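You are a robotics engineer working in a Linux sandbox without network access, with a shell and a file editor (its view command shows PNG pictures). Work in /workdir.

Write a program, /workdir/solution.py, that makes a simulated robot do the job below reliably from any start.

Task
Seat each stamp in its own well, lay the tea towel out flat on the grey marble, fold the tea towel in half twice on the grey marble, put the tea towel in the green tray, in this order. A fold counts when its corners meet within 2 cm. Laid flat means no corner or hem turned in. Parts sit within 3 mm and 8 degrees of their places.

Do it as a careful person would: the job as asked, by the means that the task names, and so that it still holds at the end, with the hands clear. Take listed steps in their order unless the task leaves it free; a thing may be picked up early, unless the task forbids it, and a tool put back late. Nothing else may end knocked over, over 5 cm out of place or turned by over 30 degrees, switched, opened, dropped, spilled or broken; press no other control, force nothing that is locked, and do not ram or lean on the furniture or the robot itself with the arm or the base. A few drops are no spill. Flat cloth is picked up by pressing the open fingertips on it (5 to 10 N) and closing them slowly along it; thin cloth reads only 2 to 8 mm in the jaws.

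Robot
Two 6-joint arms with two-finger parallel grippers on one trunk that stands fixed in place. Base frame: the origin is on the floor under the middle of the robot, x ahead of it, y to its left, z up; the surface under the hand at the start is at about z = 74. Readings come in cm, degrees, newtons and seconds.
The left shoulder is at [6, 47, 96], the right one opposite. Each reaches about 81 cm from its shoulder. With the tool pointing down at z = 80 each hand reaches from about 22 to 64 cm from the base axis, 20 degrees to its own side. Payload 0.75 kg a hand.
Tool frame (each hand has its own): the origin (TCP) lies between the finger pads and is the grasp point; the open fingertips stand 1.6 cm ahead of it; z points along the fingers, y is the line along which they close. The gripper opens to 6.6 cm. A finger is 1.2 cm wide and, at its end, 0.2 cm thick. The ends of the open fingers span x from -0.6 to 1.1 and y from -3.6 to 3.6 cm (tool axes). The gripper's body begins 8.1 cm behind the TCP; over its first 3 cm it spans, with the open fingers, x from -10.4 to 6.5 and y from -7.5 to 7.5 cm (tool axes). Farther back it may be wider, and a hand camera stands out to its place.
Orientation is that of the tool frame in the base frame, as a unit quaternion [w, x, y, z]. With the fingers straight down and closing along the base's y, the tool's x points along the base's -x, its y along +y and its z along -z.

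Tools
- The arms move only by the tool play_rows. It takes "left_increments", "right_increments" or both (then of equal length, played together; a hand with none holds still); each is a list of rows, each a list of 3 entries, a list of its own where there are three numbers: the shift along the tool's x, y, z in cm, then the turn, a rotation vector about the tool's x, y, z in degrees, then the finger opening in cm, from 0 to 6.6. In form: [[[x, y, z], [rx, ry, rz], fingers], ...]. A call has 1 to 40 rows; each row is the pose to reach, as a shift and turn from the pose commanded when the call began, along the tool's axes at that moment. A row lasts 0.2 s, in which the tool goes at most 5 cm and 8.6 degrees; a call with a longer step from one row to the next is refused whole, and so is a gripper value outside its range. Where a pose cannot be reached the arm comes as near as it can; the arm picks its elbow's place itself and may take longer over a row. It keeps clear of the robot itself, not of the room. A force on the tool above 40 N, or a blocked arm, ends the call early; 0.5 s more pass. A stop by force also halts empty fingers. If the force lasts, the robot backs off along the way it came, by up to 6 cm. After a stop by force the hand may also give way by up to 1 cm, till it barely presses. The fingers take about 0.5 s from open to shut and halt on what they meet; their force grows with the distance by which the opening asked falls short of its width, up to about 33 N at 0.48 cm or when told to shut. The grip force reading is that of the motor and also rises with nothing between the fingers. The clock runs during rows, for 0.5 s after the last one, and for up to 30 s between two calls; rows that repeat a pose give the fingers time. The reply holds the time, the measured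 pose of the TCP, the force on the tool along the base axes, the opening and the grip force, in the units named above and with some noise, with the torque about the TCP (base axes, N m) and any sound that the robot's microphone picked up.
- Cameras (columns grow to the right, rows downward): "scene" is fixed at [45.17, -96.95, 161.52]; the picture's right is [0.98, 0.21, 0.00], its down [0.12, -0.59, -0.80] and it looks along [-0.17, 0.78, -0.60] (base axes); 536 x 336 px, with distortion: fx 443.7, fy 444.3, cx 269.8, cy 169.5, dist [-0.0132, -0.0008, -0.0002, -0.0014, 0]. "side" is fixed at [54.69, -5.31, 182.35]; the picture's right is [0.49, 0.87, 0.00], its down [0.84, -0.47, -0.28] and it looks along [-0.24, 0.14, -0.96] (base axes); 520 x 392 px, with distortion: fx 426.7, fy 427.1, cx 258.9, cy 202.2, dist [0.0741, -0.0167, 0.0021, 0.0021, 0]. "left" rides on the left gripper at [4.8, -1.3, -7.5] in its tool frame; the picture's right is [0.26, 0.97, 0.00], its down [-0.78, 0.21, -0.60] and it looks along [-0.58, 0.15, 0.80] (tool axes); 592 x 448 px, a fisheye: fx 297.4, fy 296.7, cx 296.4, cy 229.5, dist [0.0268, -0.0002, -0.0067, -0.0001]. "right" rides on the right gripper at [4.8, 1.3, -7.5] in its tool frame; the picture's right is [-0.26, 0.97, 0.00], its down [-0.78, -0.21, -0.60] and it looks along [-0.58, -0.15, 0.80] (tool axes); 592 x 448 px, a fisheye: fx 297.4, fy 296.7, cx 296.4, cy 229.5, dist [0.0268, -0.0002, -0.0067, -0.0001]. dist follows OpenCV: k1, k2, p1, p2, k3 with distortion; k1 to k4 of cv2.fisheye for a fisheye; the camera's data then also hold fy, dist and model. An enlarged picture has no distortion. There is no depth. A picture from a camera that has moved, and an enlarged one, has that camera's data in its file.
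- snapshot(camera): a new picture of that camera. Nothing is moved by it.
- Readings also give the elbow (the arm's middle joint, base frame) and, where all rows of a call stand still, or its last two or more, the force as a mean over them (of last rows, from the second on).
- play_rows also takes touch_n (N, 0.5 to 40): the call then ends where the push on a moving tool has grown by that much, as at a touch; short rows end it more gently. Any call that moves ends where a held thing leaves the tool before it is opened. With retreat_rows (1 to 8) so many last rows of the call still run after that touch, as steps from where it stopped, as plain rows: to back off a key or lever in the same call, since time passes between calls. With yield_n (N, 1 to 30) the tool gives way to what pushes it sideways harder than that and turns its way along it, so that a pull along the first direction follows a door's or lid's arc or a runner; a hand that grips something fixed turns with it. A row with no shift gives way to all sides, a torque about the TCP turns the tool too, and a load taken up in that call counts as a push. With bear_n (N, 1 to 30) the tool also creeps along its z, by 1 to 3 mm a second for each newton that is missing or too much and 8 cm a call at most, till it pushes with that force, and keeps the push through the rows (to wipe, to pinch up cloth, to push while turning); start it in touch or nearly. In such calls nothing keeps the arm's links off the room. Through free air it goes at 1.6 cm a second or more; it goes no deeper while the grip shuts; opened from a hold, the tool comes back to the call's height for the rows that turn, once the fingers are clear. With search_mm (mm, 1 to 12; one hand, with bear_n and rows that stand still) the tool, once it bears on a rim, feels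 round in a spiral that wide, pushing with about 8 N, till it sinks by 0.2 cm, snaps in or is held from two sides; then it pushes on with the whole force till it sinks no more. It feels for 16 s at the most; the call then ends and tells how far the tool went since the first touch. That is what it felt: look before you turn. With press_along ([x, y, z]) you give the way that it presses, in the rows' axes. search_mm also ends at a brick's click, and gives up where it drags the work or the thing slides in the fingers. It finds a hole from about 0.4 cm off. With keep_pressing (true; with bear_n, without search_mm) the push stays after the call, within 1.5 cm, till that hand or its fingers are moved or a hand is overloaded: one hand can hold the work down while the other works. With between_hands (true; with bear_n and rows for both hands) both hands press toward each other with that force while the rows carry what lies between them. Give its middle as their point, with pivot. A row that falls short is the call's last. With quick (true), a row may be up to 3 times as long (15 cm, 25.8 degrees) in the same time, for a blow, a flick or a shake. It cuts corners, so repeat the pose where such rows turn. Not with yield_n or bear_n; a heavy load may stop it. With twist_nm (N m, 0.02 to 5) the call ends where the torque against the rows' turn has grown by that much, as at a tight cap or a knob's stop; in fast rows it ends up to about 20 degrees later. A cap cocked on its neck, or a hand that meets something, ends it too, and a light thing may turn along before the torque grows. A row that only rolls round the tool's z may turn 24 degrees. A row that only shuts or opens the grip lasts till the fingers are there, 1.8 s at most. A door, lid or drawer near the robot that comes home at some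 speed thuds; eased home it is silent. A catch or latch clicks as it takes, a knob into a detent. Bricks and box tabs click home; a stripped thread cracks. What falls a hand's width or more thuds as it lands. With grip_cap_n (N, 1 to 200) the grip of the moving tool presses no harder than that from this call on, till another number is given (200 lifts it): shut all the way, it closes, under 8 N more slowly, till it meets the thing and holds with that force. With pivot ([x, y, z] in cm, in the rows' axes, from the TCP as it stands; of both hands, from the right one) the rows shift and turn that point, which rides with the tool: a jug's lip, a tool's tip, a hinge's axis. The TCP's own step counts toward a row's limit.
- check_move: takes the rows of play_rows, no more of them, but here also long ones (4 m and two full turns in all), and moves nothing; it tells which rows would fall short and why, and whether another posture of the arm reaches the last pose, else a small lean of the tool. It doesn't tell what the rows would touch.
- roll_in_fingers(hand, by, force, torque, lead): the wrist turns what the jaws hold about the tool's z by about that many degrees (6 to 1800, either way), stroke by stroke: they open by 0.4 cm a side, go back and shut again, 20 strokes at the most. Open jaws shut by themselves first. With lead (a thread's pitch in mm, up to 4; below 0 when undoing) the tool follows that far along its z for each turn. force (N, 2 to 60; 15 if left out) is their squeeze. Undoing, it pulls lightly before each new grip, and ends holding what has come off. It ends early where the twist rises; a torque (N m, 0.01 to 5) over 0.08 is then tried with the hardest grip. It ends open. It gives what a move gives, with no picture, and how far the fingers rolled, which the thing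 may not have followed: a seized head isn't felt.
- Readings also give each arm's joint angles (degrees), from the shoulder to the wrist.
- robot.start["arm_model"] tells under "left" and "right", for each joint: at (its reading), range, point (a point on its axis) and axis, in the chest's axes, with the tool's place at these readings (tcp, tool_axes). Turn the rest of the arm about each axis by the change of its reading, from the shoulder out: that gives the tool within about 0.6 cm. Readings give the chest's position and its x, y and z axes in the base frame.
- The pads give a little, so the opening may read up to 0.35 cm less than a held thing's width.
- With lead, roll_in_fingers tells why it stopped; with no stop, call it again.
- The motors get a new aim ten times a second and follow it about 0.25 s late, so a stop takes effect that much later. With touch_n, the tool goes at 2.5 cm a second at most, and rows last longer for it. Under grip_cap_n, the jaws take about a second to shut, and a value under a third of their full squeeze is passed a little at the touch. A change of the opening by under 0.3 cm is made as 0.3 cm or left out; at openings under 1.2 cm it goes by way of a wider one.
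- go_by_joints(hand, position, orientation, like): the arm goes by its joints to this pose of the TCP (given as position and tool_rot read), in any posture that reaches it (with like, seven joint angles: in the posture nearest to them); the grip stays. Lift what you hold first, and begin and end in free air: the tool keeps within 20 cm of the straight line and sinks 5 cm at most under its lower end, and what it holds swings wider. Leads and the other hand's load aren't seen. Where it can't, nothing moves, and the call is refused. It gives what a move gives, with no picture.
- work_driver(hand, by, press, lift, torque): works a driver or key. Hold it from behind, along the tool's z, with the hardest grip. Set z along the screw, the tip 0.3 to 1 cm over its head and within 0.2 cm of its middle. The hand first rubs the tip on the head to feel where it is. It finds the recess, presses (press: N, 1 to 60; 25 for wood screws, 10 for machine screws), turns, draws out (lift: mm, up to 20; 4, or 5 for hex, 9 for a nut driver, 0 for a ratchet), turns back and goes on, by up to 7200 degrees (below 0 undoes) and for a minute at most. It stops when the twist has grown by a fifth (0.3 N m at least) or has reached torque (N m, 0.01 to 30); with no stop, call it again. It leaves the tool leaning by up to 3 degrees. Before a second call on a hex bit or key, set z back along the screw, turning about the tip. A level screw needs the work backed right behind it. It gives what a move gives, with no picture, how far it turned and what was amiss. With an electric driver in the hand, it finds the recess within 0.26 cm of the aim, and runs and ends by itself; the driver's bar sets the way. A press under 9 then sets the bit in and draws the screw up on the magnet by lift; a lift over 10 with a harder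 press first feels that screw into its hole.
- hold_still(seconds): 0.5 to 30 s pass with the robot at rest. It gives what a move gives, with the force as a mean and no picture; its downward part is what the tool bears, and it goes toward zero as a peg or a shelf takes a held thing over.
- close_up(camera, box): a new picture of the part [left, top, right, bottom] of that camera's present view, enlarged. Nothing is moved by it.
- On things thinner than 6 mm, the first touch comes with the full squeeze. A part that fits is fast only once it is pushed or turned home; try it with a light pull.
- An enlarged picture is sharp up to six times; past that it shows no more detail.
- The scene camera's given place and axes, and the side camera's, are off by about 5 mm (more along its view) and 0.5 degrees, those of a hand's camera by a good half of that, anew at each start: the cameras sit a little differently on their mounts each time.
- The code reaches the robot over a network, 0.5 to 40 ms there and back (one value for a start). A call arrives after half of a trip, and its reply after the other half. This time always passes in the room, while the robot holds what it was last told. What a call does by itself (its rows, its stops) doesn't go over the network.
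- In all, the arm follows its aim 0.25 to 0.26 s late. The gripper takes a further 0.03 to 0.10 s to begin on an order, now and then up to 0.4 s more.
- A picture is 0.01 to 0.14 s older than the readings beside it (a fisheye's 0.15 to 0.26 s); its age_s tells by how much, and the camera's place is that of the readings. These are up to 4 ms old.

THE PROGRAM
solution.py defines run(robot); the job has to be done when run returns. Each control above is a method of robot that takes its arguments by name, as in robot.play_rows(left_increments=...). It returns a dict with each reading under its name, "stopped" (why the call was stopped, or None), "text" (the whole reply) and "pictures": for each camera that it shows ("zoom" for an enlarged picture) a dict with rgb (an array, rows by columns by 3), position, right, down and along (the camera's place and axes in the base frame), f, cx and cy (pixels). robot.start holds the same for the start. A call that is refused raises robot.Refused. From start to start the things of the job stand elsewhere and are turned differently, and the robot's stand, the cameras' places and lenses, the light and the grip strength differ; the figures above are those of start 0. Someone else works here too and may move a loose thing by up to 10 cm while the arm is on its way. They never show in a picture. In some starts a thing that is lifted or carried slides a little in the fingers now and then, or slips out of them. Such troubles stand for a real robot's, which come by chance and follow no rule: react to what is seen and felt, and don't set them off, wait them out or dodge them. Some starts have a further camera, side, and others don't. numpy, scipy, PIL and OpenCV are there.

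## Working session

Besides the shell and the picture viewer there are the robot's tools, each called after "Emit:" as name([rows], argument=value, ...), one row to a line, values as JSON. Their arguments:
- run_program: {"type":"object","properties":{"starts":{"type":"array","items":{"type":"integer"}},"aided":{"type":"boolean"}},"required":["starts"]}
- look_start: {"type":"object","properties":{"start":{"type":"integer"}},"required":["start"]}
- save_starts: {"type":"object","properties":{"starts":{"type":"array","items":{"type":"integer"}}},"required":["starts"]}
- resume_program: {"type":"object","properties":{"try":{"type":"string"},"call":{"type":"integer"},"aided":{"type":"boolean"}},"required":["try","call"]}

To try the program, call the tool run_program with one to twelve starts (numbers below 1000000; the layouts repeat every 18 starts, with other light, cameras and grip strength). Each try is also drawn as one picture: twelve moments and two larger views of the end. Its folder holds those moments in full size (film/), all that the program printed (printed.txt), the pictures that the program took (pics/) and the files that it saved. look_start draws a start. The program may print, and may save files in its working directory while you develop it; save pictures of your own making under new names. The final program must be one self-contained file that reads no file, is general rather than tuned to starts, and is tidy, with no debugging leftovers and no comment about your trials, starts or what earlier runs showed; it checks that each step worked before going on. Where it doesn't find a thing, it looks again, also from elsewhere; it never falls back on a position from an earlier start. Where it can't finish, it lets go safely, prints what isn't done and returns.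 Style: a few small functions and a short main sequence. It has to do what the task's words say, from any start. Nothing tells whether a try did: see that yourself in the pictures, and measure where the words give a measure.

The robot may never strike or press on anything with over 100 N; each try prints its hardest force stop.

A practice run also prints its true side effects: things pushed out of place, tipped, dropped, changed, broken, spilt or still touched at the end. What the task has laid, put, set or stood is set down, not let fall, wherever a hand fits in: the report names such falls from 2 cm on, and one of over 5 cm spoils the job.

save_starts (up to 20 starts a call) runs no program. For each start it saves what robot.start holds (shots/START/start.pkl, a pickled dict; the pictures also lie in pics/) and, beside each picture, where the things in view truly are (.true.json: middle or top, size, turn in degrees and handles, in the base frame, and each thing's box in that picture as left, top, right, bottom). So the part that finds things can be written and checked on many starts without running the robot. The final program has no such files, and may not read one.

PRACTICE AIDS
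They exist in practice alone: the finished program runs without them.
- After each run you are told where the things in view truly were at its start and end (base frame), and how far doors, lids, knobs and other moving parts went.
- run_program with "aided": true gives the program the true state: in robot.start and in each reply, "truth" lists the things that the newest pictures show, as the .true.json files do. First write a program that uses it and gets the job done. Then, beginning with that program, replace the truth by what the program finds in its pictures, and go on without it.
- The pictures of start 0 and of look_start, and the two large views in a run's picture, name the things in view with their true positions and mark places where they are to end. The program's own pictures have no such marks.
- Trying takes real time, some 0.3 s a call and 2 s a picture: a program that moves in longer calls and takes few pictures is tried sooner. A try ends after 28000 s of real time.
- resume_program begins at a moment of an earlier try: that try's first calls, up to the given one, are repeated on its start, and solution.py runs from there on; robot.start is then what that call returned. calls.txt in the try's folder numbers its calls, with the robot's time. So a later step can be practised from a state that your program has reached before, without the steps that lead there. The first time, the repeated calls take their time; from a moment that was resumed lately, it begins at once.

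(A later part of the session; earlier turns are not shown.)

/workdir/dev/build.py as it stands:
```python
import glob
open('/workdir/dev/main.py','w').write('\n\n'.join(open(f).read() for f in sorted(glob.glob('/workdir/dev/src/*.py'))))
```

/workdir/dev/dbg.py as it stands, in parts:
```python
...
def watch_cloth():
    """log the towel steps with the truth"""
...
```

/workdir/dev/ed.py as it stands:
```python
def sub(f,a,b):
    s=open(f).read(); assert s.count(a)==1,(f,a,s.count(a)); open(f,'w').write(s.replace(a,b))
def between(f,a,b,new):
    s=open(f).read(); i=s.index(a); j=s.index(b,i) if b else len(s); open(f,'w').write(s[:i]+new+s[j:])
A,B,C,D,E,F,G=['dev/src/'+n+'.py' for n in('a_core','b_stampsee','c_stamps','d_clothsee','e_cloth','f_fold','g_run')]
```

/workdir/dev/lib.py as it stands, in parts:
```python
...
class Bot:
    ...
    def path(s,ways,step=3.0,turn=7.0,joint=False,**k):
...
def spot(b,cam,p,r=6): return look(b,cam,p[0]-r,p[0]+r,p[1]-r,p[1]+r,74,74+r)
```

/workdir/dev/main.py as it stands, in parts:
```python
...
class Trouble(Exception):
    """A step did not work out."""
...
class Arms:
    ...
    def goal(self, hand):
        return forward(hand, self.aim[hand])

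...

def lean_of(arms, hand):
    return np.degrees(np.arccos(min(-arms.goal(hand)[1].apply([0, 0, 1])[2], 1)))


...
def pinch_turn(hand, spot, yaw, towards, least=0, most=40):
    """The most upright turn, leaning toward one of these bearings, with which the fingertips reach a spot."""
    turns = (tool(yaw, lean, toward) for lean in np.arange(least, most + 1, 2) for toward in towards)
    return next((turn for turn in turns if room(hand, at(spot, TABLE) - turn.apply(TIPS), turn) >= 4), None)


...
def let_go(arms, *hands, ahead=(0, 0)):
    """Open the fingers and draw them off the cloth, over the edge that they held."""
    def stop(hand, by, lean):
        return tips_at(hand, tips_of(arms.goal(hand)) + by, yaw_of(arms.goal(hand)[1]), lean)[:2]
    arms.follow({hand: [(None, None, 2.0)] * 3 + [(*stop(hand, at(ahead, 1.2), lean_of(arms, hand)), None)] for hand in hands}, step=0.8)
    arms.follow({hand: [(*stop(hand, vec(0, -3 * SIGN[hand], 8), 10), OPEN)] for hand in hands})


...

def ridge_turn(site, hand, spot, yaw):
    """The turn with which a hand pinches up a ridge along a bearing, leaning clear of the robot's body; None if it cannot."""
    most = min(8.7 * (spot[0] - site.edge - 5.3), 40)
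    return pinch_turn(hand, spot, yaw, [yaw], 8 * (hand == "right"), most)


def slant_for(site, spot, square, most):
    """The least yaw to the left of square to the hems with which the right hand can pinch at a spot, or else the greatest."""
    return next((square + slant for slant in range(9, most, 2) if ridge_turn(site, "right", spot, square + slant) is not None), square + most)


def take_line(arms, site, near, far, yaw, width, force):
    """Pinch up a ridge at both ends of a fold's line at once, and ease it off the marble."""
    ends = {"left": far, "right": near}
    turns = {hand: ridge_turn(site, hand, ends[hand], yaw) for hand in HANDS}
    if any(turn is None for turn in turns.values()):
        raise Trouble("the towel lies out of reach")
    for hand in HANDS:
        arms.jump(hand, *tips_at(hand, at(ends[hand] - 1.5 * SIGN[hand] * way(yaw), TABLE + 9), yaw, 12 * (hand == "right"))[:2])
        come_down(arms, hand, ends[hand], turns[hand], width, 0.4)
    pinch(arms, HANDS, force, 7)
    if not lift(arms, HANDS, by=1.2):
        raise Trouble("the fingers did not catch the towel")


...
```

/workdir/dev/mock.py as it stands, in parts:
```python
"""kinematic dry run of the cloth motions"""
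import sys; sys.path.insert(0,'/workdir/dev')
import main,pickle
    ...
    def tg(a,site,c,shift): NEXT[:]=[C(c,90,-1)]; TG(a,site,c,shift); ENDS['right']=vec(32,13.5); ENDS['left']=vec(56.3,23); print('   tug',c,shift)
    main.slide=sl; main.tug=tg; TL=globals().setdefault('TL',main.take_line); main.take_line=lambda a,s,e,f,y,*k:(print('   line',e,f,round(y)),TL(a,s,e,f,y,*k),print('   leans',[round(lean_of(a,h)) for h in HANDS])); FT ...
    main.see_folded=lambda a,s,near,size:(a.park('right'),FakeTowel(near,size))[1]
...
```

```bash
cd /workdir; cat > /tmp/e4.py <<'E'
import sys; sys.path.insert(0,'/workdir/dev')
from ed import *
between(F,'def ridge_turn(','def slant_for(','''def ridge_turn(site, hand, spot, yaw, least=0):
    """The turn with which a hand pinches up a ridge along a bearing, leaning clear of the robot's body; None if it cannot."""
    most = min(8.7 * (spot[0] - site.edge - 5.3), 40)
    return pinch_turn(hand, spot, yaw, [yaw], min(least, most), most)


''')
between(F,'''    ends = {"left": far, "right": near}''','''        raise Trouble("the towel lies out of reach")''','''    ends, turns = {"left": far, "right": near}, {"left": ridge_turn(site, "left", far, yaw)}
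    turns["right"] = turns["left"] and ridge_turn(site, "right", near, yaw, max(lean_of(turns["left"]) - 6, 8))
    if turns["right"] is None:
''')
sub(F,'turns["right"] = turns["left"] and ridge_turn(site, "right", near, yaw, max(lean_of(turns["left"]) - 6, 8))\n    if turns["right"] is None:','if turns["left"] is not None:\n        turns["right"] = ridge_turn(site, "right", near, yaw, max(lean_of(turns["left"]) - 6, 8))\n    if turns.get("right") is None:')
sub(E,'''def lean_of(arms, hand):
    return np.degrees(np.arccos(min(-arms.goal(hand)[1].apply([0, 0, 1])[2], 1)))''','''def lean_of(turn):
    return np.degrees(np.arccos(min(-turn.apply([0, 0, 1])[2], 1)))''')
sub(E,'lean_of(arms, hand))','lean_of(arms.goal(hand)[1]))')
sub('dev/mock.py','lean_of(a,h)','lean_of(a.goal(h)[1])')
E
python3 /tmp/e4.py; python3 dev/build.py && python3 dev/mock.py | tail -22; python3 -c "
import sys; sys.path.insert(0,'/workdir'); import solution; solution.watch_cloth()"
```

```text
   line [32.  13.5] [56.3 23. ] 30
   leans [0, 28]
   half [40.  12.5] -90
   line [40.   4.6] [40. 23.] 90
   leans [0, 12]
  ok [32.2 13. ]
yc 5
  left over 0
  edge 1
  edge 0
  shake
  folds
   line [29.3  2.4] [52.8  3.2] 11
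   NEAR ['send', 'come_down'] 17.1
   NEAR ['send', 'sink'] 18.5
   leans [36, 30]
   half [37.6  3. ] 0
   line [27.1  3. ] [45.5  3. ] 0
   leans [4, 8]
   NEAR ['send', 'carry_line'] 17.1
   NEAR ['send', 'carry_line'] 16.9
  ok [32.2  2. ]
```

Emit:
run_program(starts=[90,91,92,98,93,95,97,99,46,48,49,51], aided=true)

```text
start 90: the program ran to its end; ended at 435 s after 335 calls; force stops 1, the hardest at 40 N; side effects: none; picture: runs/079_start90/film.png
truly, at the start (base frame, cm): round biscuit stamp middle [28.8, -30.0, 77.2], turned -2.0 degrees; square biscuit stamp middle [34.5, -14.3, 77.2], turned -65.0 degrees; six-sided biscuit stamp middle [33.1, -20.7, 77.2], turned -178.0 degrees; oval biscuit stamp middle [40.5, -20.7, 77.2], turned -116.0 degrees; three-sided biscuit stamp middle [35.0, -29.1, 77.2], turned -125.0 degrees; diamond biscuit stamp middle [27.0, -23.3, 77.2], turned 98.0 degrees; oblong biscuit stamp middle [41.7, -14.4, 77.2], turned 112.0 degrees; tea towel middle [40.2, 24.0, 75.6], its own corners [[40.7, 9.8, 74.1], [46.1, 22.7, 74.1], [33.3, 34.6, 74.1], [37.0, 27.4, 76.8]], 24% lying open; grey marble top [41.0, 15.0, 74.0], turned -90.0 degrees; towel tray top [39.9, 46.5, 74.4], turned -97.0 degrees; drying board middle [40.5, -21.5, 74.5], turned -90.0 degrees; stamp holder middle [50.8, -21.5, 75.8], turned -90.0 degrees; skinning box front clip middle [37.0, -35.1, 74.6], turned to 0.0 degrees (shut 0.0, open 90.0)
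truly, at the end (base frame, cm): round biscuit stamp middle [53.6, -14.0, 78.0], turned -3.0 degrees; square biscuit stamp middle [53.5, -18.9, 78.0], turned -90.0 degrees; six-sided biscuit stamp middle [53.5, -24.1, 78.0], turned -150.0 degrees; oval biscuit stamp middle [53.4, -29.1, 78.0], turned -90.0 degrees; three-sided biscuit stamp middle [48.4, -15.4, 78.0], turned -90.0 degrees; diamond biscuit stamp middle [48.0, -21.4, 78.0], turned 90.0 degrees; oblong biscuit stamp middle [47.9, -27.9, 78.0], turned 90.0 degrees; tea towel middle [48.3, 14.7, 75.5], its own corners [[47.4, 5.5, 74.1], [49.5, 18.3, 77.1], [45.4, 21.9, 74.1], [33.1, 3.3, 74.1]], 26% lying open; grey marble top [41.0, 15.0, 74.0], turned -90.0 degrees; towel tray top [39.7, 44.1, 74.4], turned -96.0 degrees; grid middle [30.5, -64.0, 76.4], turned -90.0 degrees; skinning box back clip middle [37.0, -49.9, 74.6], turned to 0.0 degrees (shut 0.0, open 90.0); skinning box right clip middle [26.7, -42.5, 74.6], turned to 0.0 degrees (shut 0.0, open 90.0); skinning box middle [46.0, -64.0, 77.5], turned -90.0 degrees; skinning box lid middle [37.0, -42.5, 75.7], turned -180.0 degrees; skinning box front clip middle [37.0, -35.1, 74.6], turned to 0.0 degrees (shut 0.0, open 90.0)
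truly, parts that move: skinning box front clip turns from 0 (shut) to 90 (open) degrees: 0 at the start, 0 to 0 on the way, 0 at the end; skinning box back clip turns from 0 (shut) to 90 (open) degrees: 0 at the start, 0 to 0 on the way, 0 at the end; skinning box right clip turns from 0 (shut) to 90 (open) degrees: 0 at the start, 0 to 0 on the way, 0 at the end; skinning box left clip turns from 0 (shut) to 90 (open) degrees: 0 at the start, 0 to 0 on the way, 0 at the end; second window handle turns from 0 (shut) to 90 (open) degrees: 0 at the start, 0 to 0 on the way, 0 at the end

start 91: the program ran to its end; ended at 633 s after 444 calls; force stops 0; side effects: none; picture: runs/079_start91/film.png
truly, at the start (base frame, cm): round biscuit stamp middle [28.3, -16.9, 77.2], turned 33.0 degrees; square biscuit stamp middle [36.5, -2.5, 77.2], turned -56.0 degrees; six-sided biscuit stamp middle [35.4, -11.0, 77.2], turned 71.0 degrees; oval biscuit stamp middle [40.9, -20.3, 77.2], turned -6.0 degrees; three-sided biscuit stamp middle [35.0, -19.0, 77.2], turned -125.0 degrees; diamond biscuit stamp middle [27.3, -4.8, 77.2], turned 128.0 degrees; oblong biscuit stamp middle [40.7, -11.5, 77.2], turned -80.0 degrees; tea towel middle [39.9, 30.8, 75.8], its own corners [[41.3, 16.2, 74.1], [45.8, 30.3, 74.1], [33.0, 41.7, 74.1], [35.0, 32.3, 75.6]], 21% lying open; grey marble top [41.0, 25.0, 74.0], turned -90.0 degrees; towel tray top [39.2, 56.6, 74.4], turned -83.0 degrees; drying board middle [40.5, -11.5, 74.5], turned -90.0 degrees; stamp holder middle [50.8, -11.5, 75.8], turned -90.0 degrees; skinning box front clip middle [37.0, -25.1, 74.6], turned to 0.0 degrees (shut 0.0, open 90.0); green tray middle [39.2, 56.6, 75.1], turned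 -83.0 degrees; skinning box lid middle [37.0, -32.5, 75.7], turned -180.0 degrees; skinning box right clip middle [26.7, -32.5, 74.6], turned to 0.0 degrees (shut 0.0, open 90.0)
truly, at the end (base frame, cm): round biscuit stamp middle [53.5, -4.1, 78.0], turned 61.0 degrees; square biscuit stamp middle [53.4, -8.9, 78.0], turned -90.0 degrees; six-sided biscuit stamp middle [53.4, -14.0, 78.0], turned 90.0 degrees; oval biscuit stamp middle [53.4, -19.0, 78.0], turned -88.0 degrees; three-sided biscuit stamp middle [48.4, -5.3, 78.0], turned -90.0 degrees; diamond biscuit stamp middle [47.9, -11.5, 78.0], turned 88.0 degrees; oblong biscuit stamp middle [47.9, -17.9, 78.0], turned -90.0 degrees; tea towel middle [38.5, 56.5, 74.9], its own corners [[28.2, 46.7, 75.0], [30.5, 46.7, 74.9], [32.3, 46.0, 75.7], [30.8, 46.7, 74.6]], 27% lying open; grey marble top [41.0, 25.0, 74.0], turned -90.0 degrees; towel tray top [39.2, 56.6, 74.4], turned -83.0 degrees; grid middle [30.5, -54.0, 76.4], turned -90.0 degrees; tray middle [32.0, -74.5, 74.8], turned -90.0 degrees; skinning box middle [46.0, -54.0, 77.5], turned -90.0 degrees; skinning box back clip middle [37.0, -39.8, 74.6], turned to 0.0 degrees (shut 0.0, open 90.0); green tray middle [39.2, 56.6, 75.1], turned -83.0 degrees; skinning box right clip middle [26.7, -32.5, 74.6], turned to 0.0 degrees (shut 0.0, open 90.0)
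truly, parts that move: skinning box front clip turns from 0 (shut) to 90 (open) degrees: 0 at the start, 0 to 0 on the way, 0 at the end; skinning box right clip turns from 0 (shut) to 90 (open) degrees: 0 at the start, 0 to 0 on the way, 0 at the end; skinning box back clip turns from 0 (shut) to 90 (open) degrees: 0 at the start, 0 to 0 on the way, 0 at the end; skinning box left clip turns from 0 (shut) to 90 (open) degrees: 0 at the start, 0 to 0 on the way, 0 at the end; second window handle turns from 0 (shut) to 90 (open) degrees: 0 at the start, 0 to 0 on the way, 0 at the end

start 92: the program ran to its end; ended at 646 s after 444 calls; force stops 0; side effects: none; picture: runs/079_start92/film.png
truly, at the start (base frame, cm): round biscuit stamp middle [28.0, -18.7, 77.2], turned -90.0 degrees; square biscuit stamp middle [40.8, -17.9, 77.2], turned -83.0 degrees; six-sided biscuit stamp middle [29.8, -11.9, 77.2], turned -71.0 degrees; oval biscuit stamp middle [35.8, -2.7, 77.2], turned -148.0 degrees; three-sided biscuit stamp middle [35.0, -19.0, 77.2], turned -125.0 degrees; diamond biscuit stamp middle [28.0, -4.3, 77.2], turned -120.0 degrees; oblong biscuit stamp middle [41.3, -6.9, 77.2], turned -108.0 degrees; tea towel middle [37.9, 28.4, 75.8], its own corners [[39.0, 15.1, 74.1], [43.9, 29.3, 74.1], [32.1, 39.6, 74.1], [32.9, 31.1, 76.6]], 20% lying open; grey marble top [41.0, 25.0, 74.0], turned -90.0 degrees; towel tray top [39.6, 56.7, 74.4], turned -78.0 degrees; drying board middle [40.5, -11.5, 74.5], turned -90.0 degrees; stamp holder middle [50.8, -11.5, 75.8], turned -90.0 degrees; skinning box front clip middle [37.0, -25.1, 74.6], turned to 0.0 degrees (shut 0.0, open 90.0); skinning box lid middle [37.0, -32.5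, 75.7], turned -180.0 degrees; skinning box right clip middle [26.7, -32.5, 74.6], turned to 0.0 degrees (shut 0.0, open 90.0); green tray middle [39.6, 56.7, 75.1], turned -78.0 degrees
truly, at the end (base frame, cm): round biscuit stamp middle [53.4, -4.1, 78.0], turned -61.0 degrees; square biscuit stamp middle [53.4, -9.1, 78.0], turned -90.0 degrees; six-sided biscuit stamp middle [53.3, -14.1, 78.0], turned -89.0 degrees; oval biscuit stamp middle [53.3, -19.1, 78.0], turned -90.0 degrees; three-sided biscuit stamp middle [48.4, -5.3, 78.0], turned -90.0 degrees; diamond biscuit stamp middle [47.9, -11.7, 78.0], turned -90.0 degrees; oblong biscuit stamp middle [47.9, -18.0, 78.0], turned -90.0 degrees; tea towel middle [38.4, 56.3, 75.2], its own corners [[29.5, 45.6, 74.6], [29.5, 46.8, 74.5], [34.1, 45.5, 76.0], [31.1, 46.9, 74.5]], 26% lying open; grey marble top [41.0, 25.0, 74.0], turned -90.0 degrees; towel tray top [39.6, 56.7, 74.4], turned -78.0 degrees; grid middle [30.5, -54.0, 76.4], turned -90.0 degrees; tray middle [32.0, -74.5, 74.8], turned -90.0 degrees; skinning box middle [46.0, -54.0, 77.5], turned -90.0 degrees; skinning box back clip middle [37.0, -39.8, 74.6], turned to 0.0 degrees (shut 0.0, open 90.0); green tray middle [39.6, 56.7, 75.1], turned -78.0 degrees; skinning box right clip middle [26.7, -32.5, 74.6], turned to 0.0 degrees (shut 0.0, open 90.0)
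truly, parts that move: skinning box front clip turns from 0 (shut) to 90 (open) degrees: 0 at the start, 0 to 0 on the way, 0 at the end; skinning box right clip turns from 0 (shut) to 90 (open) degrees: 0 at the start, 0 to 0 on the way, 0 at the end; skinning box back clip turns from 0 (shut) to 90 (open) degrees: 0 at the start, 0 to 0 on the way, 0 at the end; skinning box left clip turns from 0 (shut) to 90 (open) degrees: 0 at the start, 0 to 0 on the way, 0 at the end; second window handle turns from 0 (shut) to 90 (open) degrees: 0 at the start, 0 to 0 on the way, 0 at the end

start 98: the program ran to its end; ended at 276 s after 175 calls; force stops 0; side effects: none; picture: runs/079_start98/film.png
truly, at the start (base frame, cm): round biscuit stamp middle [28.0, -38.7, 77.2], turned -90.0 degrees; square biscuit stamp middle [34.5, -24.3, 77.2], turned -65.0 degrees; six-sided biscuit stamp middle [28.0, -31.5, 77.2], turned -75.0 degrees; oval biscuit stamp middle [34.5, -31.5, 77.2], turned -40.0 degrees; three-sided biscuit stamp middle [35.0, -39.1, 77.2], turned -125.0 degrees; diamond biscuit stamp middle [28.0, -24.3, 77.2], turned -120.0 degrees; oblong biscuit stamp middle [40.7, -27.4, 77.2], turned 66.0 degrees; tea towel middle [36.1, 6.6, 76.0], its own corners [[38.2, -7.8, 74.1], [41.7, 5.4, 74.1], [28.4, 16.1, 74.1], [32.7, 9.0, 77.0]], 21% lying open; grey marble top [41.0, 5.0, 74.0], turned -90.0 degrees; towel tray top [40.8, 36.4, 74.4], turned -88.0 degrees; drying board middle [40.5, -31.5, 74.5], turned -90.0 degrees; green tray middle [40.8, 36.4, 75.1], turned -88.0 degrees; stamp holder middle [50.8, -31.5, 75.8], turned -90.0 degrees; skinning box front clip middle [37.0, -45.1, 74.6], turned to 0.0 degrees (shut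 0.0, open 90.0)
truly, at the end (base frame, cm): round biscuit stamp middle [28.0, -38.7, 77.2], turned -90.0 degrees; square biscuit stamp middle [34.5, -24.3, 77.2], turned -65.0 degrees; six-sided biscuit stamp middle [28.0, -31.5, 77.2], turned -75.0 degrees; oval biscuit stamp middle [34.5, -31.5, 77.2], turned -40.0 degrees; three-sided biscuit stamp middle [35.0, -39.1, 77.2], turned -125.0 degrees; diamond biscuit stamp middle [28.0, -24.3, 77.2], turned -120.0 degrees; oblong biscuit stamp middle [40.7, -27.4, 77.2], turned 66.0 degrees; tea towel middle [49.2, 3.9, 74.6], its own corners [[31.8, 12.1, 74.1], [53.7, -20.5, 75.8], [34.9, -5.8, 74.2], [55.6, 26.9, 76.6]], 53% lying open; grey marble top [41.0, 5.0, 74.0], turned -90.0 degrees; towel tray top [40.8, 36.4, 74.4], turned -88.0 degrees; skinning box right clip middle [26.7, -52.5, 74.6], turned to 0.0 degrees (shut 0.0, open 90.0); skinning box back clip middle [37.0, -59.9, 74.6], turned to 0.0 degrees (shut 0.0, open 90.0); skinning box lid middle [37.0, -52.5, 75.7], turned -180.0 degrees; grid middle [30.5, -74.0, 76.4], turned -90.0 degrees; skinning box front clip middle [37.0, -45.1, 74.6], turned to 0.0 degrees (shut 0.0, open 90.0); skinning box left clip middle [47.3, -52.5, 74.6], turned to 0.0 degrees (shut 0.0, open 90.0)
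truly, parts that move: skinning box front clip turns from 0 (shut) to 90 (open) degrees: 0 at the start, 0 to 0 on the way, 0 at the end; skinning box right clip turns from 0 (shut) to 90 (open) degrees: 0 at the start, 0 to 0 on the way, 0 at the end; skinning box back clip turns from 0 (shut) to 90 (open) degrees: 0 at the start, 0 to 0 on the way, 0 at the end; skinning box left clip turns from 0 (shut) to 90 (open) degrees: 0 at the start, 0 to 0 on the way, 0 at the end; second window handle turns from 0 (shut) to 90 (open) degrees: 0 at the start, 0 to 0 on the way, 0 at the end

start 93: the program ran to its end; ended at 367 s after 231 calls; force stops 0; side effects: none; picture: runs/079_start93/film.png
truly, at the start (base frame, cm): round biscuit stamp middle [28.0, -28.7, 77.2], turned -90.0 degrees; square biscuit stamp middle [34.3, -12.0, 77.2], turned 57.0 degrees; six-sided biscuit stamp middle [28.0, -21.5, 77.2], turned -75.0 degrees; oval biscuit stamp middle [34.5, -21.5, 77.2], turned -40.0 degrees; three-sided biscuit stamp middle [40.1, -30.8, 77.2], turned -94.0 degrees; diamond biscuit stamp middle [28.0, -14.3, 77.2], turned -120.0 degrees; oblong biscuit stamp middle [39.5, -20.4, 77.2], turned -88.0 degrees; tea towel middle [39.1, 15.1, 76.0], its own corners [[41.6, 1.1, 74.1], [45.0, 14.7, 74.1], [32.0, 25.9, 74.1], [31.2, 15.6, 74.1]], 21% lying open; grey marble top [41.0, 15.0, 74.0], turned -90.0 degrees; towel tray top [39.0, 49.5, 74.4], turned -90.0 degrees; drying board middle [40.5, -21.5, 74.5], turned -90.0 degrees; stamp holder middle [50.8, -21.5, 75.8], turned -90.0 degrees; skinning box front clip middle [37.0, -35.1, 74.6], turned to 0.0 degrees (shut 0.0, open 90.0); skinning box lid middle [37.0, -42.5,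 75.7], turned -180.0 degrees; skinning box right clip middle [26.7, -42.5, 74.6], turned to 0.0 degrees (shut 0.0, open 90.0); skinning box left clip middle [47.3, -42.5, 74.6], turned to 0.0 degrees (shut 0.0, open 90.0)
truly, at the end (base frame, cm): round biscuit stamp middle [28.0, -28.7, 77.2], turned -90.0 degrees; square biscuit stamp middle [34.3, -12.0, 77.2], turned 57.0 degrees; six-sided biscuit stamp middle [28.0, -21.5, 77.2], turned -75.0 degrees; oval biscuit stamp middle [34.5, -21.5, 77.2], turned -40.0 degrees; three-sided biscuit stamp middle [40.1, -30.8, 77.2], turned -94.0 degrees; diamond biscuit stamp middle [28.0, -14.3, 77.2], turned -120.0 degrees; oblong biscuit stamp middle [39.5, -20.4, 77.2], turned -88.0 degrees; tea towel middle [39.1, 49.8, 74.8], its own corners [[50.7, 43.6, 74.5], [50.2, 43.2, 74.7], [49.4, 42.1, 75.3], [50.1, 43.6, 75.8]], 26% lying open; grey marble top [41.0, 15.0, 74.0], turned -90.0 degrees; towel tray top [39.0, 49.5, 74.4], turned -90.0 degrees; grid middle [30.5, -64.0, 76.4], turned -90.0 degrees; skinning box back clip middle [37.0, -49.9, 74.6], turned to 0.0 degrees (shut 0.0, open 90.0); skinning box right clip middle [26.7, -42.5, 74.6], turned to 0.0 degrees (shut 0.0, open 90.0); skinning box middle [46.0, -64.0, 77.5], turned -90.0 degrees; skinning box lid middle [37.0, -42.5, 75.7], turned -180.0 degrees; skinning box front clip middle [37.0, -35.1, 74.6], turned to 0.0 degrees (shut 0.0, open 90.0)
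truly, parts that move: skinning box front clip turns from 0 (shut) to 90 (open) degrees: 0 at the start, 0 to 0 on the way, 0 at the end; skinning box right clip turns from 0 (shut) to 90 (open) degrees: 0 at the start, 0 to 0 on the way, 0 at the end; skinning box left clip turns from 0 (shut) to 90 (open) degrees: 0 at the start, 0 to 0 on the way, 0 at the end; skinning box back clip turns from 0 (shut) to 90 (open) degrees: 0 at the start, 0 to 0 on the way, 0 at the end; second window handle turns from 0 (shut) to 90 (open) degrees: 0 at the start, 0 to 0 on the way, 0 at the end

start 95: the program ran to its end; ended at 283 s after 183 calls; force stops 0; side effects: tea towel is still touched; picture: runs/079_start95/film.png
truly, at the start (base frame, cm): round biscuit stamp middle [28.0, -28.7, 77.2], turned -90.0 degrees; square biscuit stamp middle [37.0, -12.3, 77.2], turned -32.0 degrees; six-sided biscuit stamp middle [28.0, -21.5, 77.2], turned -75.0 degrees; oval biscuit stamp middle [34.5, -21.5, 77.2], turned -40.0 degrees; three-sided biscuit stamp middle [35.0, -29.0, 77.2], turned -125.0 degrees; diamond biscuit stamp middle [28.3, -11.5, 77.2], turned 63.0 degrees; oblong biscuit stamp middle [40.7, -21.5, 77.2], turned -80.0 degrees; tea towel middle [40.1, 14.5, 75.9], its own corners [[42.6, 0.1, 74.1], [46.3, 14.8, 74.1], [33.3, 25.6, 74.1], [31.4, 11.6, 74.2]], 23% lying open; grey marble top [41.0, 15.0, 74.0], turned -90.0 degrees; towel tray top [40.1, 47.7, 74.4], turned -83.0 degrees; drying board middle [40.5, -21.5, 74.5], turned -90.0 degrees; stamp holder middle [50.8, -21.5, 75.8], turned -90.0 degrees; skinning box front clip middle [37.0, -35.1, 74.6], turned to 0.0 degrees (shut 0.0, open 90.0); skinning box lid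 middle [37.0, -42.5, 75.7], turned -180.0 degrees; skinning box left clip middle [47.3, -42.5, 74.6], turned to 0.0 degrees (shut 0.0, open 90.0); skinning box right clip middle [26.7, -42.5, 74.6], turned to 0.0 degrees (shut 0.0, open 90.0)
truly, at the end (base frame, cm): round biscuit stamp middle [28.0, -28.7, 77.2], turned -90.0 degrees; square biscuit stamp middle [37.0, -12.3, 77.2], turned -32.0 degrees; six-sided biscuit stamp middle [28.0, -21.5, 77.2], turned -75.0 degrees; oval biscuit stamp middle [34.5, -21.5, 77.2], turned -40.0 degrees; three-sided biscuit stamp middle [35.0, -29.0, 77.2], turned -125.0 degrees; diamond biscuit stamp middle [27.9, -11.5, 77.2], turned 74.0 degrees; oblong biscuit stamp middle [40.7, -21.5, 77.2], turned -80.0 degrees; tea towel middle [38.2, 7.7, 74.3], its own corners [[27.4, -8.0, 74.1], [28.1, -7.8, 74.1], [28.1, 23.7, 74.1], [27.9, 22.9, 74.4]], 49% lying open; grey marble top [41.0, 15.0, 74.0], turned -90.0 degrees; towel tray top [40.1, 47.7, 74.4], turned -83.0 degrees; stamp holder middle [50.8, -21.5, 75.8], turned -90.0 degrees; drying board middle [40.5, -21.5, 74.5], turned -90.0 degrees; green tray middle [40.1, 47.7, 75.1], turned -83.0 degrees; skinning box front clip middle [37.0, -35.1, 74.6], turned to 0.0 degrees (shut 0.0, open 90.0)
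truly, parts that move: skinning box front clip turns from 0 (shut) to 90 (open) degrees: 0 at the start, 0 to 0 on the way, 0 at the end; skinning box left clip turns from 0 (shut) to 90 (open) degrees: 0 at the start, 0 to 0 on the way, 0 at the end; skinning box right clip turns from 0 (shut) to 90 (open) degrees: 0 at the start, 0 to 0 on the way, 0 at the end; skinning box back clip turns from 0 (shut) to 90 (open) degrees: 0 at the start, 0 to 0 on the way, 0 at the end; second window handle turns from 0 (shut) to 90 (open) degrees: 0 at the start, 0 to 0 on the way, 0 at the end

start 97: the program ran to its end; ended at 359 s after 219 calls; force stops 0; side effects: none; picture: runs/079_start97/film.png
truly, at the start (base frame, cm): round biscuit stamp middle [28.0, -28.7, 77.2], turned -90.0 degrees; square biscuit stamp middle [34.5, -14.3, 77.2], turned -65.0 degrees; six-sided biscuit stamp middle [41.8, -15.2, 77.2], turned -96.0 degrees; oval biscuit stamp middle [32.7, -20.8, 77.2], turned 84.0 degrees; three-sided biscuit stamp middle [35.0, -29.1, 77.2], turned -125.0 degrees; diamond biscuit stamp middle [28.0, -14.3, 77.2], turned -120.0 degrees; oblong biscuit stamp middle [41.0, -28.0, 77.2], turned 81.0 degrees; tea towel middle [42.4, 16.1, 76.2], its own corners [[42.5, 2.0, 74.1], [48.3, 15.3, 74.1], [36.4, 26.2, 74.1], [38.7, 16.0, 78.1]], 20% lying open; grey marble top [41.0, 15.0, 74.0], turned -90.0 degrees; towel tray top [40.4, 47.6, 74.4], turned -89.0 degrees; drying board middle [40.5, -21.5, 74.5], turned -90.0 degrees; stamp holder middle [50.8, -21.5, 75.8], turned -90.0 degrees; skinning box front clip middle [37.0, -35.1, 74.6], turned to 0.0 degrees (shut 0.0, open 90.0); skinning box lid middle [37.0, -42.5,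 75.7], turned -180.0 degrees; skinning box left clip middle [47.3, -42.5, 74.6], turned to 0.0 degrees (shut 0.0, open 90.0); skinning box right clip middle [26.7, -42.5, 74.6], turned to 0.0 degrees (shut 0.0, open 90.0)
truly, at the end (base frame, cm): round biscuit stamp middle [28.0, -28.7, 77.2], turned -90.0 degrees; square biscuit stamp middle [34.5, -14.3, 77.2], turned -65.0 degrees; six-sided biscuit stamp middle [41.8, -15.2, 77.2], turned -96.0 degrees; oval biscuit stamp middle [32.7, -20.8, 77.2], turned 84.0 degrees; three-sided biscuit stamp middle [35.0, -29.1, 77.2], turned -125.0 degrees; diamond biscuit stamp middle [28.0, -14.3, 77.2], turned -120.0 degrees; oblong biscuit stamp middle [41.0, -28.0, 77.2], turned 81.0 degrees; tea towel middle [39.8, 46.9, 74.9], its own corners [[51.4, 41.5, 74.6], [49.9, 38.4, 74.6], [51.7, 41.5, 74.8], [51.6, 42.2, 74.9]], 28% lying open; grey marble top [41.0, 15.0, 74.0], turned -90.0 degrees; towel tray top [40.4, 47.6, 74.4], turned -89.0 degrees; grid middle [30.5, -64.0, 76.4], turned -90.0 degrees; skinning box back clip middle [37.0, -49.9, 74.6], turned to 0.0 degrees (shut 0.0, open 90.0); skinning box right clip middle [26.7, -42.5, 74.6], turned to 0.0 degrees (shut 0.0, open 90.0); skinning box middle [46.0, -64.0, 77.5], turned -90.0 degrees; skinning box lid middle [37.0, -42.5, 75.7], turned -180.0 degrees; green tray middle [40.4, 47.6, 75.1], turned -89.0 degrees
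truly, parts that move: skinning box front clip turns from 0 (shut) to 90 (open) degrees: 0 at the start, 0 to 0 on the way, 0 at the end; skinning box left clip turns from 0 (shut) to 90 (open) degrees: 0 at the start, 0 to 0 on the way, 0 at the end; skinning box right clip turns from 0 (shut) to 90 (open) degrees: 0 at the start, 0 to 0 on the way, 0 at the end; skinning box back clip turns from 0 (shut) to 90 (open) degrees: 0 at the start, 0 to 0 on the way, 0 at the end; second window handle turns from 0 (shut) to 90 (open) degrees: 0 at the start, 0 to 0 on the way, 0 at the end

start 99: the program ran to its end; ended at 324 s after 209 calls; force stops 0; side effects: none; picture: runs/079_start99/film.png
truly, at the start (base frame, cm): round biscuit stamp middle [28.0, -28.7, 77.2], turned -90.0 degrees; square biscuit stamp middle [40.1, -12.8, 77.2], turned -52.0 degrees; six-sided biscuit stamp middle [28.0, -21.5, 77.2], turned -75.0 degrees; oval biscuit stamp middle [34.5, -21.5, 77.2], turned -40.0 degrees; three-sided biscuit stamp middle [35.0, -29.1, 77.2], turned -125.0 degrees; diamond biscuit stamp middle [28.0, -14.3, 77.2], turned -120.0 degrees; oblong biscuit stamp middle [40.7, -21.5, 77.2], turned -80.0 degrees; tea towel middle [37.7, 21.2, 75.9], its own corners [[38.7, 8.0, 74.1], [43.0, 22.6, 74.1], [29.7, 32.1, 74.1], [35.6, 23.5, 77.4]], 20% lying open; grey marble top [41.0, 15.0, 74.0], turned -90.0 degrees; towel tray top [39.4, 48.3, 74.4], turned -84.0 degrees; drying board middle [40.5, -21.5, 74.5], turned -90.0 degrees; stamp holder middle [50.8, -21.5, 75.8], turned -90.0 degrees; skinning box front clip middle [37.0, -35.1, 74.6], turned to 0.0 degrees (shut 0.0, open 90.0); skinning box lid middle [37.0, -42.5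, 75.7], turned -180.0 degrees; skinning box right clip middle [26.7, -42.5, 74.6], turned to 0.0 degrees (shut 0.0, open 90.0); skinning box left clip middle [47.3, -42.5, 74.6], turned to 0.0 degrees (shut 0.0, open 90.0)
truly, at the end (base frame, cm): round biscuit stamp middle [28.0, -28.7, 77.2], turned -90.0 degrees; square biscuit stamp middle [40.1, -12.8, 77.2], turned -52.0 degrees; six-sided biscuit stamp middle [28.0, -21.5, 77.2], turned -75.0 degrees; oval biscuit stamp middle [34.5, -21.5, 77.2], turned -40.0 degrees; three-sided biscuit stamp middle [35.0, -29.1, 77.2], turned -125.0 degrees; diamond biscuit stamp middle [28.0, -14.3, 77.2], turned -120.0 degrees; oblong biscuit stamp middle [40.7, -21.5, 77.2], turned -80.0 degrees; tea towel middle [41.5, 14.0, 74.2], its own corners [[55.4, 37.0, 74.7], [53.6, -4.4, 75.7], [27.5, -8.9, 74.1], [25.5, 34.6, 74.1]], 97% lying open; grey marble top [41.0, 15.0, 74.0], turned -90.0 degrees; towel tray top [39.4, 48.3, 74.4], turned -84.0 degrees; grid middle [30.5, -64.0, 76.4], turned -90.0 degrees; skinning box back clip middle [37.0, -49.9, 74.6], turned to 0.0 degrees (shut 0.0, open 90.0); skinning box right clip middle [26.7, -42.5, 74.6], turned to 0.0 degrees (shut 0.0, open 90.0); skinning box middle [46.0, -64.0, 77.5], turned -90.0 degrees; skinning box lid middle [37.0, -42.5, 75.7], turned -180.0 degrees; skinning box front clip middle [37.0, -35.1, 74.6], turned to 0.0 degrees (shut 0.0, open 90.0)
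truly, parts that move: skinning box front clip turns from 0 (shut) to 90 (open) degrees: 0 at the start, 0 to 0 on the way, 0 at the end; skinning box right clip turns from 0 (shut) to 90 (open) degrees: 0 at the start, 0 to 0 on the way, 0 at the end; skinning box left clip turns from 0 (shut) to 90 (open) degrees: 0 at the start, 0 to 0 on the way, 0 at the end; skinning box back clip turns from 0 (shut) to 90 (open) degrees: 0 at the start, 0 to 0 on the way, 0 at the end; second window handle turns from 0 (shut) to 90 (open) degrees: 0 at the start, 0 to 0 on the way, 0 at the end

start 46: the program ran to its end; ended at 370 s after 222 calls; force stops 0; side effects: none; picture: runs/079_start46/film.png
truly, at the start (base frame, cm): round biscuit stamp middle [28.0, -28.7, 77.2], turned -90.0 degrees; square biscuit stamp middle [34.5, -14.3, 77.2], turned -65.0 degrees; six-sided biscuit stamp middle [27.8, -22.8, 77.2], turned -129.0 degrees; oval biscuit stamp middle [34.5, -21.5, 77.2], turned -40.0 degrees; three-sided biscuit stamp middle [35.0, -29.1, 77.2], turned -125.0 degrees; diamond biscuit stamp middle [28.0, -14.3, 77.2], turned -120.0 degrees; oblong biscuit stamp middle [40.7, -21.5, 77.2], turned -80.0 degrees; tea towel middle [36.2, 18.1, 75.9], its own corners [[38.4, 4.9, 74.1], [42.3, 17.3, 74.1], [29.1, 28.1, 74.1], [32.6, 19.4, 77.5]], 21% lying open; grey marble top [41.0, 15.0, 74.0], turned -90.0 degrees; towel tray top [41.4, 49.3, 74.4], turned -91.0 degrees; drying board middle [40.5, -21.5, 74.5], turned -90.0 degrees; stamp holder middle [50.8, -21.5, 75.8], turned -90.0 degrees; skinning box front clip middle [37.0, -35.1, 74.6], turned to 0.0 degrees (shut 0.0, open 90.0)
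truly, at the end (base frame, cm): round biscuit stamp middle [28.0, -28.7, 77.2], turned -90.0 degrees; square biscuit stamp middle [34.5, -14.3, 77.2], turned -65.0 degrees; six-sided biscuit stamp middle [27.8, -22.8, 77.2], turned -129.0 degrees; oval biscuit stamp middle [34.5, -21.5, 77.2], turned -40.0 degrees; three-sided biscuit stamp middle [35.0, -29.1, 77.2], turned -125.0 degrees; diamond biscuit stamp middle [28.0, -14.3, 77.2], turned -120.0 degrees; oblong biscuit stamp middle [40.7, -21.5, 77.2], turned -80.0 degrees; tea towel middle [41.2, 49.9, 74.8], its own corners [[52.6, 43.5, 74.6], [52.0, 42.2, 74.8], [50.9, 41.2, 74.7], [51.6, 42.7, 74.9]], 26% lying open; grey marble top [41.0, 15.0, 74.0], turned -90.0 degrees; towel tray top [41.4, 49.3, 74.4], turned -91.0 degrees; grid middle [30.5, -64.0, 76.4], turned -90.0 degrees; skinning box back clip middle [37.0, -49.9, 74.6], turned to 0.0 degrees (shut 0.0, open 90.0); skinning box right clip middle [26.7, -42.5, 74.6], turned to 0.0 degrees (shut 0.0, open 90.0); skinning box middle [46.0, -64.0, 77.5], turned -90.0 degrees; skinning box lid middle [37.0, -42.5, 75.7], turned -180.0 degrees; green tray middle [41.4, 49.3, 75.1], turned -91.0 degrees
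truly, parts that move: skinning box front clip turns from 0 (shut) to 90 (open) degrees: 0 at the start, 0 to 0 on the way, 0 at the end; skinning box back clip turns from 0 (shut) to 90 (open) degrees: 0 at the start, 0 to 0 on the way, 0 at the end; skinning box right clip turns from 0 (shut) to 90 (open) degrees: 0 at the start, 0 to 0 on the way, 0 at the end; second window handle turns from 0 (shut) to 90 (open) degrees: 0 at the start, 0 to 0 on the way, 0 at the end; skinning box left clip turns from 0 (shut) to 90 (open) degrees: 0 at the start, 0 to 0 on the way, 0 at the end

start 48: the program ran to its end; ended at 278 s after 187 calls; force stops 0; side effects: tea towel is still touched; picture: runs/079_start48/film.png
truly, at the start (base frame, cm): round biscuit stamp middle [27.1, -26.4, 77.2], turned -32.0 degrees; square biscuit stamp middle [41.4, -15.5, 77.2], turned -179.0 degrees; six-sided biscuit stamp middle [41.4, -28.4, 77.2], turned -1.0 degrees; oval biscuit stamp middle [34.5, -21.5, 77.2], turned -40.0 degrees; three-sided biscuit stamp middle [33.3, -29.0, 77.2], turned -171.0 degrees; diamond biscuit stamp middle [28.0, -14.3, 77.2], turned -120.0 degrees; oblong biscuit stamp middle [40.7, -21.5, 77.2], turned -80.0 degrees; tea towel middle [40.5, 22.2, 75.9], its own corners [[41.2, 8.1, 74.1], [46.8, 20.7, 74.1], [35.6, 32.8, 74.1], [34.4, 24.4, 75.4]], 21% lying open; grey marble top [41.0, 15.0, 74.0], turned -90.0 degrees; towel tray top [40.1, 47.8, 74.4], turned -93.0 degrees; drying board middle [40.5, -21.5, 74.5], turned -90.0 degrees; stamp holder middle [50.8, -21.5, 75.8], turned -90.0 degrees; skinning box front clip middle [37.0, -35.1, 74.6], turned to 0.0 degrees (shut 0.0, open 90.0); green tray middle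 [40.1, 47.8, 75.1], turned -93.0 degrees
truly, at the end (base frame, cm): round biscuit stamp middle [27.1, -26.4, 77.2], turned -32.0 degrees; square biscuit stamp middle [41.4, -15.5, 77.2], turned -179.0 degrees; six-sided biscuit stamp middle [41.4, -28.4, 77.2], turned -1.0 degrees; oval biscuit stamp middle [34.5, -21.5, 77.2], turned -40.0 degrees; three-sided biscuit stamp middle [33.3, -29.0, 77.2], turned -171.0 degrees; diamond biscuit stamp middle [28.0, -14.3, 77.2], turned -120.0 degrees; oblong biscuit stamp middle [40.7, -21.5, 77.2], turned -80.0 degrees; tea towel middle [38.3, 8.0, 74.2], its own corners [[27.5, -7.7, 74.8], [27.4, -7.0, 74.8], [28.5, 24.6, 74.1], [28.1, 23.0, 74.2]], 50% lying open; grey marble top [41.0, 15.0, 74.0], turned -90.0 degrees; towel tray top [40.1, 47.8, 74.4], turned -93.0 degrees; stamp holder middle [50.8, -21.5, 75.8], turned -90.0 degrees; drying board middle [40.5, -21.5, 74.5], turned -90.0 degrees; green tray middle [40.1, 47.8, 75.1], turned -93.0 degrees; skinning box front clip middle [37.0, -35.1, 74.6], turned to 0.0 degrees (shut 0.0, open 90.0)
truly, parts that move: skinning box front clip turns from 0 (shut) to 90 (open) degrees: 0 at the start, 0 to 0 on the way, 0 at the end; skinning box back clip turns from 0 (shut) to 90 (open) degrees: 0 at the start, 0 to 0 on the way, 0 at the end; skinning box right clip turns from 0 (shut) to 90 (open) degrees: 0 at the start, 0 to 0 on the way, 0 at the end; second window handle turns from 0 (shut) to 90 (open) degrees: 0 at the start, 0 to 0 on the way, 0 at the end; skinning box left clip turns from 0 (shut) to 90 (open) degrees: 0 at the start, 0 to 0 on the way, 0 at the end

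start 49: the program ran to its end; ended at 474 s after 290 calls; force stops 0; side effects: none; picture: runs/079_start49/film.png
truly, at the start (base frame, cm): round biscuit stamp middle [28.0, -28.7, 77.2], turned -90.0 degrees; square biscuit stamp middle [34.5, -14.3, 77.2], turned -65.0 degrees; six-sided biscuit stamp middle [40.4, -13.6, 77.2], turned 109.0 degrees; oval biscuit stamp middle [34.5, -21.5, 77.2], turned -40.0 degrees; three-sided biscuit stamp middle [35.0, -29.1, 77.2], turned -125.0 degrees; diamond biscuit stamp middle [28.0, -14.3, 77.2], turned -120.0 degrees; oblong biscuit stamp middle [40.7, -21.5, 77.2], turned -80.0 degrees; tea towel middle [41.3, 16.9, 75.7], its own corners [[40.6, 2.8, 74.1], [47.1, 16.2, 74.1], [35.8, 28.5, 74.1], [44.8, 20.7, 77.6]], 21% lying open; grey marble top [41.0, 15.0, 74.0], turned -90.0 degrees; towel tray top [40.9, 48.0, 74.4], turned -95.0 degrees; drying board middle [40.5, -21.5, 74.5], turned -90.0 degrees; stamp holder middle [50.8, -21.5, 75.8], turned -90.0 degrees; skinning box front clip middle [37.0, -35.1, 74.6], turned to 0.0 degrees (shut 0.0, open 90.0); skinning box lid middle [37.0, -42.5, 75.7], turned -180.0 degrees; skinning box right clip middle [26.7, -42.5, 74.6], turned to 0.0 degrees (shut 0.0, open 90.0); skinning box left clip middle [47.3, -42.5, 74.6], turned to 0.0 degrees (shut 0.0, open 90.0)
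truly, at the end (base frame, cm): round biscuit stamp middle [28.0, -28.7, 77.2], turned -90.0 degrees; square biscuit stamp middle [34.5, -14.3, 77.2], turned -65.0 degrees; six-sided biscuit stamp middle [40.4, -13.6, 77.2], turned 109.0 degrees; oval biscuit stamp middle [34.5, -21.5, 77.2], turned -40.0 degrees; three-sided biscuit stamp middle [35.0, -29.1, 77.2], turned -125.0 degrees; diamond biscuit stamp middle [28.0, -14.3, 77.2], turned -120.0 degrees; oblong biscuit stamp middle [40.7, -21.5, 77.2], turned -80.0 degrees; tea towel middle [40.0, 47.6, 74.8], its own corners [[49.6, 38.7, 74.5], [50.2, 39.9, 75.1], [50.8, 40.3, 75.2], [50.1, 39.5, 75.4]], 27% lying open; grey marble top [41.0, 15.0, 74.0], turned -90.0 degrees; towel tray top [40.9, 48.0, 74.4], turned -95.0 degrees; grid middle [30.5, -64.0, 76.4], turned -90.0 degrees; skinning box back clip middle [37.0, -49.9, 74.6], turned to 0.0 degrees (shut 0.0, open 90.0); skinning box right clip middle [26.7, -42.5, 74.6], turned to 0.0 degrees (shut 0.0, open 90.0); skinning box middle [46.0, -64.0, 77.5], turned -90.0 degrees; skinning box lid middle [37.0, -42.5, 75.7], turned -180.0 degrees; green tray middle [40.9, 48.0, 75.1], turned -95.0 degrees
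truly, parts that move: skinning box front clip turns from 0 (shut) to 90 (open) degrees: 0 at the start, 0 to 0 on the way, 0 at the end; skinning box right clip turns from 0 (shut) to 90 (open) degrees: 0 at the start, 0 to 0 on the way, 0 at the end; skinning box left clip turns from 0 (shut) to 90 (open) degrees: 0 at the start, 0 to 0 on the way, 0 at the end; skinning box back clip turns from 0 (shut) to 90 (open) degrees: 0 at the start, 0 to 0 on the way, 0 at the end; second window handle turns from 0 (shut) to 90 (open) degrees: 0 at the start, 0 to 0 on the way, 0 at the end

start 51: the program ran to its end; ended at 437 s after 277 calls; force stops 0; side effects: none; picture: runs/079_start51/film.png
truly, at the start (base frame, cm): round biscuit stamp middle [27.6, -25.4, 77.2], turned 52.0 degrees; square biscuit stamp middle [41.7, -29.4, 77.2], turned -114.0 degrees; six-sided biscuit stamp middle [36.5, -12.8, 77.2], turned -109.0 degrees; oval biscuit stamp middle [34.5, -21.5, 77.2], turned -40.0 degrees; three-sided biscuit stamp middle [35.0, -29.1, 77.2], turned -125.0 degrees; diamond biscuit stamp middle [29.6, -15.7, 77.2], turned 6.0 degrees; oblong biscuit stamp middle [41.7, -17.1, 77.2], turned 80.0 degrees; tea towel middle [38.7, 14.9, 76.0], its own corners [[40.0, 1.8, 74.1], [44.3, 13.2, 74.1], [32.3, 27.4, 74.1], [35.4, 17.8, 77.2]], 20% lying open; grey marble top [41.0, 15.0, 74.0], turned -90.0 degrees; towel tray top [40.6, 48.8, 74.4], turned -93.0 degrees; drying board middle [40.5, -21.5, 74.5], turned -90.0 degrees; stamp holder middle [50.8, -21.5, 75.8], turned -90.0 degrees; skinning box front clip middle [37.0, -35.1, 74.6], turned to 0.0 degrees (shut 0.0, open 90.0)
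truly, at the end (base frame, cm): round biscuit stamp middle [27.6, -25.4, 77.2], turned 52.0 degrees; square biscuit stamp middle [41.7, -29.4, 77.2], turned -114.0 degrees; six-sided biscuit stamp middle [36.5, -12.8, 77.2], turned -109.0 degrees; oval biscuit stamp middle [34.5, -21.5, 77.2], turned -40.0 degrees; three-sided biscuit stamp middle [35.0, -29.1, 77.2], turned -125.0 degrees; diamond biscuit stamp middle [29.6, -15.7, 77.2], turned 6.0 degrees; oblong biscuit stamp middle [41.7, -17.1, 77.2], turned 80.0 degrees; tea towel middle [40.7, 49.1, 74.9], its own corners [[52.9, 42.7, 75.4], [52.1, 42.2, 74.9], [50.9, 41.8, 74.5], [51.9, 43.4, 74.5]], 26% lying open; grey marble top [41.0, 15.0, 74.0], turned -90.0 degrees; towel tray top [40.6, 48.8, 74.4], turned -93.0 degrees; grid middle [30.5, -64.0, 76.4], turned -90.0 degrees; skinning box back clip middle [37.0, -49.9, 74.6], turned to 0.0 degrees (shut 0.0, open 90.0); skinning box right clip middle [26.7, -42.5, 74.6], turned to 0.0 degrees (shut 0.0, open 90.0); skinning box middle [46.0, -64.0, 77.5], turned -90.0 degrees; skinning box lid middle [37.0, -42.5, 75.7], turned -180.0 degrees; skinning box front clip middle [37.0, -35.1, 74.6], turned to 0.0 degrees (shut 0.0, open 90.0)
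truly, parts that move: skinning box front clip turns from 0 (shut) to 90 (open) degrees: 0 at the start, 0 to 0 on the way, 0 at the end; skinning box back clip turns from 0 (shut) to 90 (open) degrees: 0 at the start, 0 to 0 on the way, 0 at the end; skinning box right clip turns from 0 (shut) to 90 (open) degrees: 0 at the start, 0 to 0 on the way, 0 at the end; second window handle turns from 0 (shut) to 90 (open) degrees: 0 at the start, 0 to 0 on the way, 0 at the end; skinning box left clip turns from 0 (shut) to 90 (open) degrees: 0 at the start, 0 to 0 on the way, 0 at the end
```

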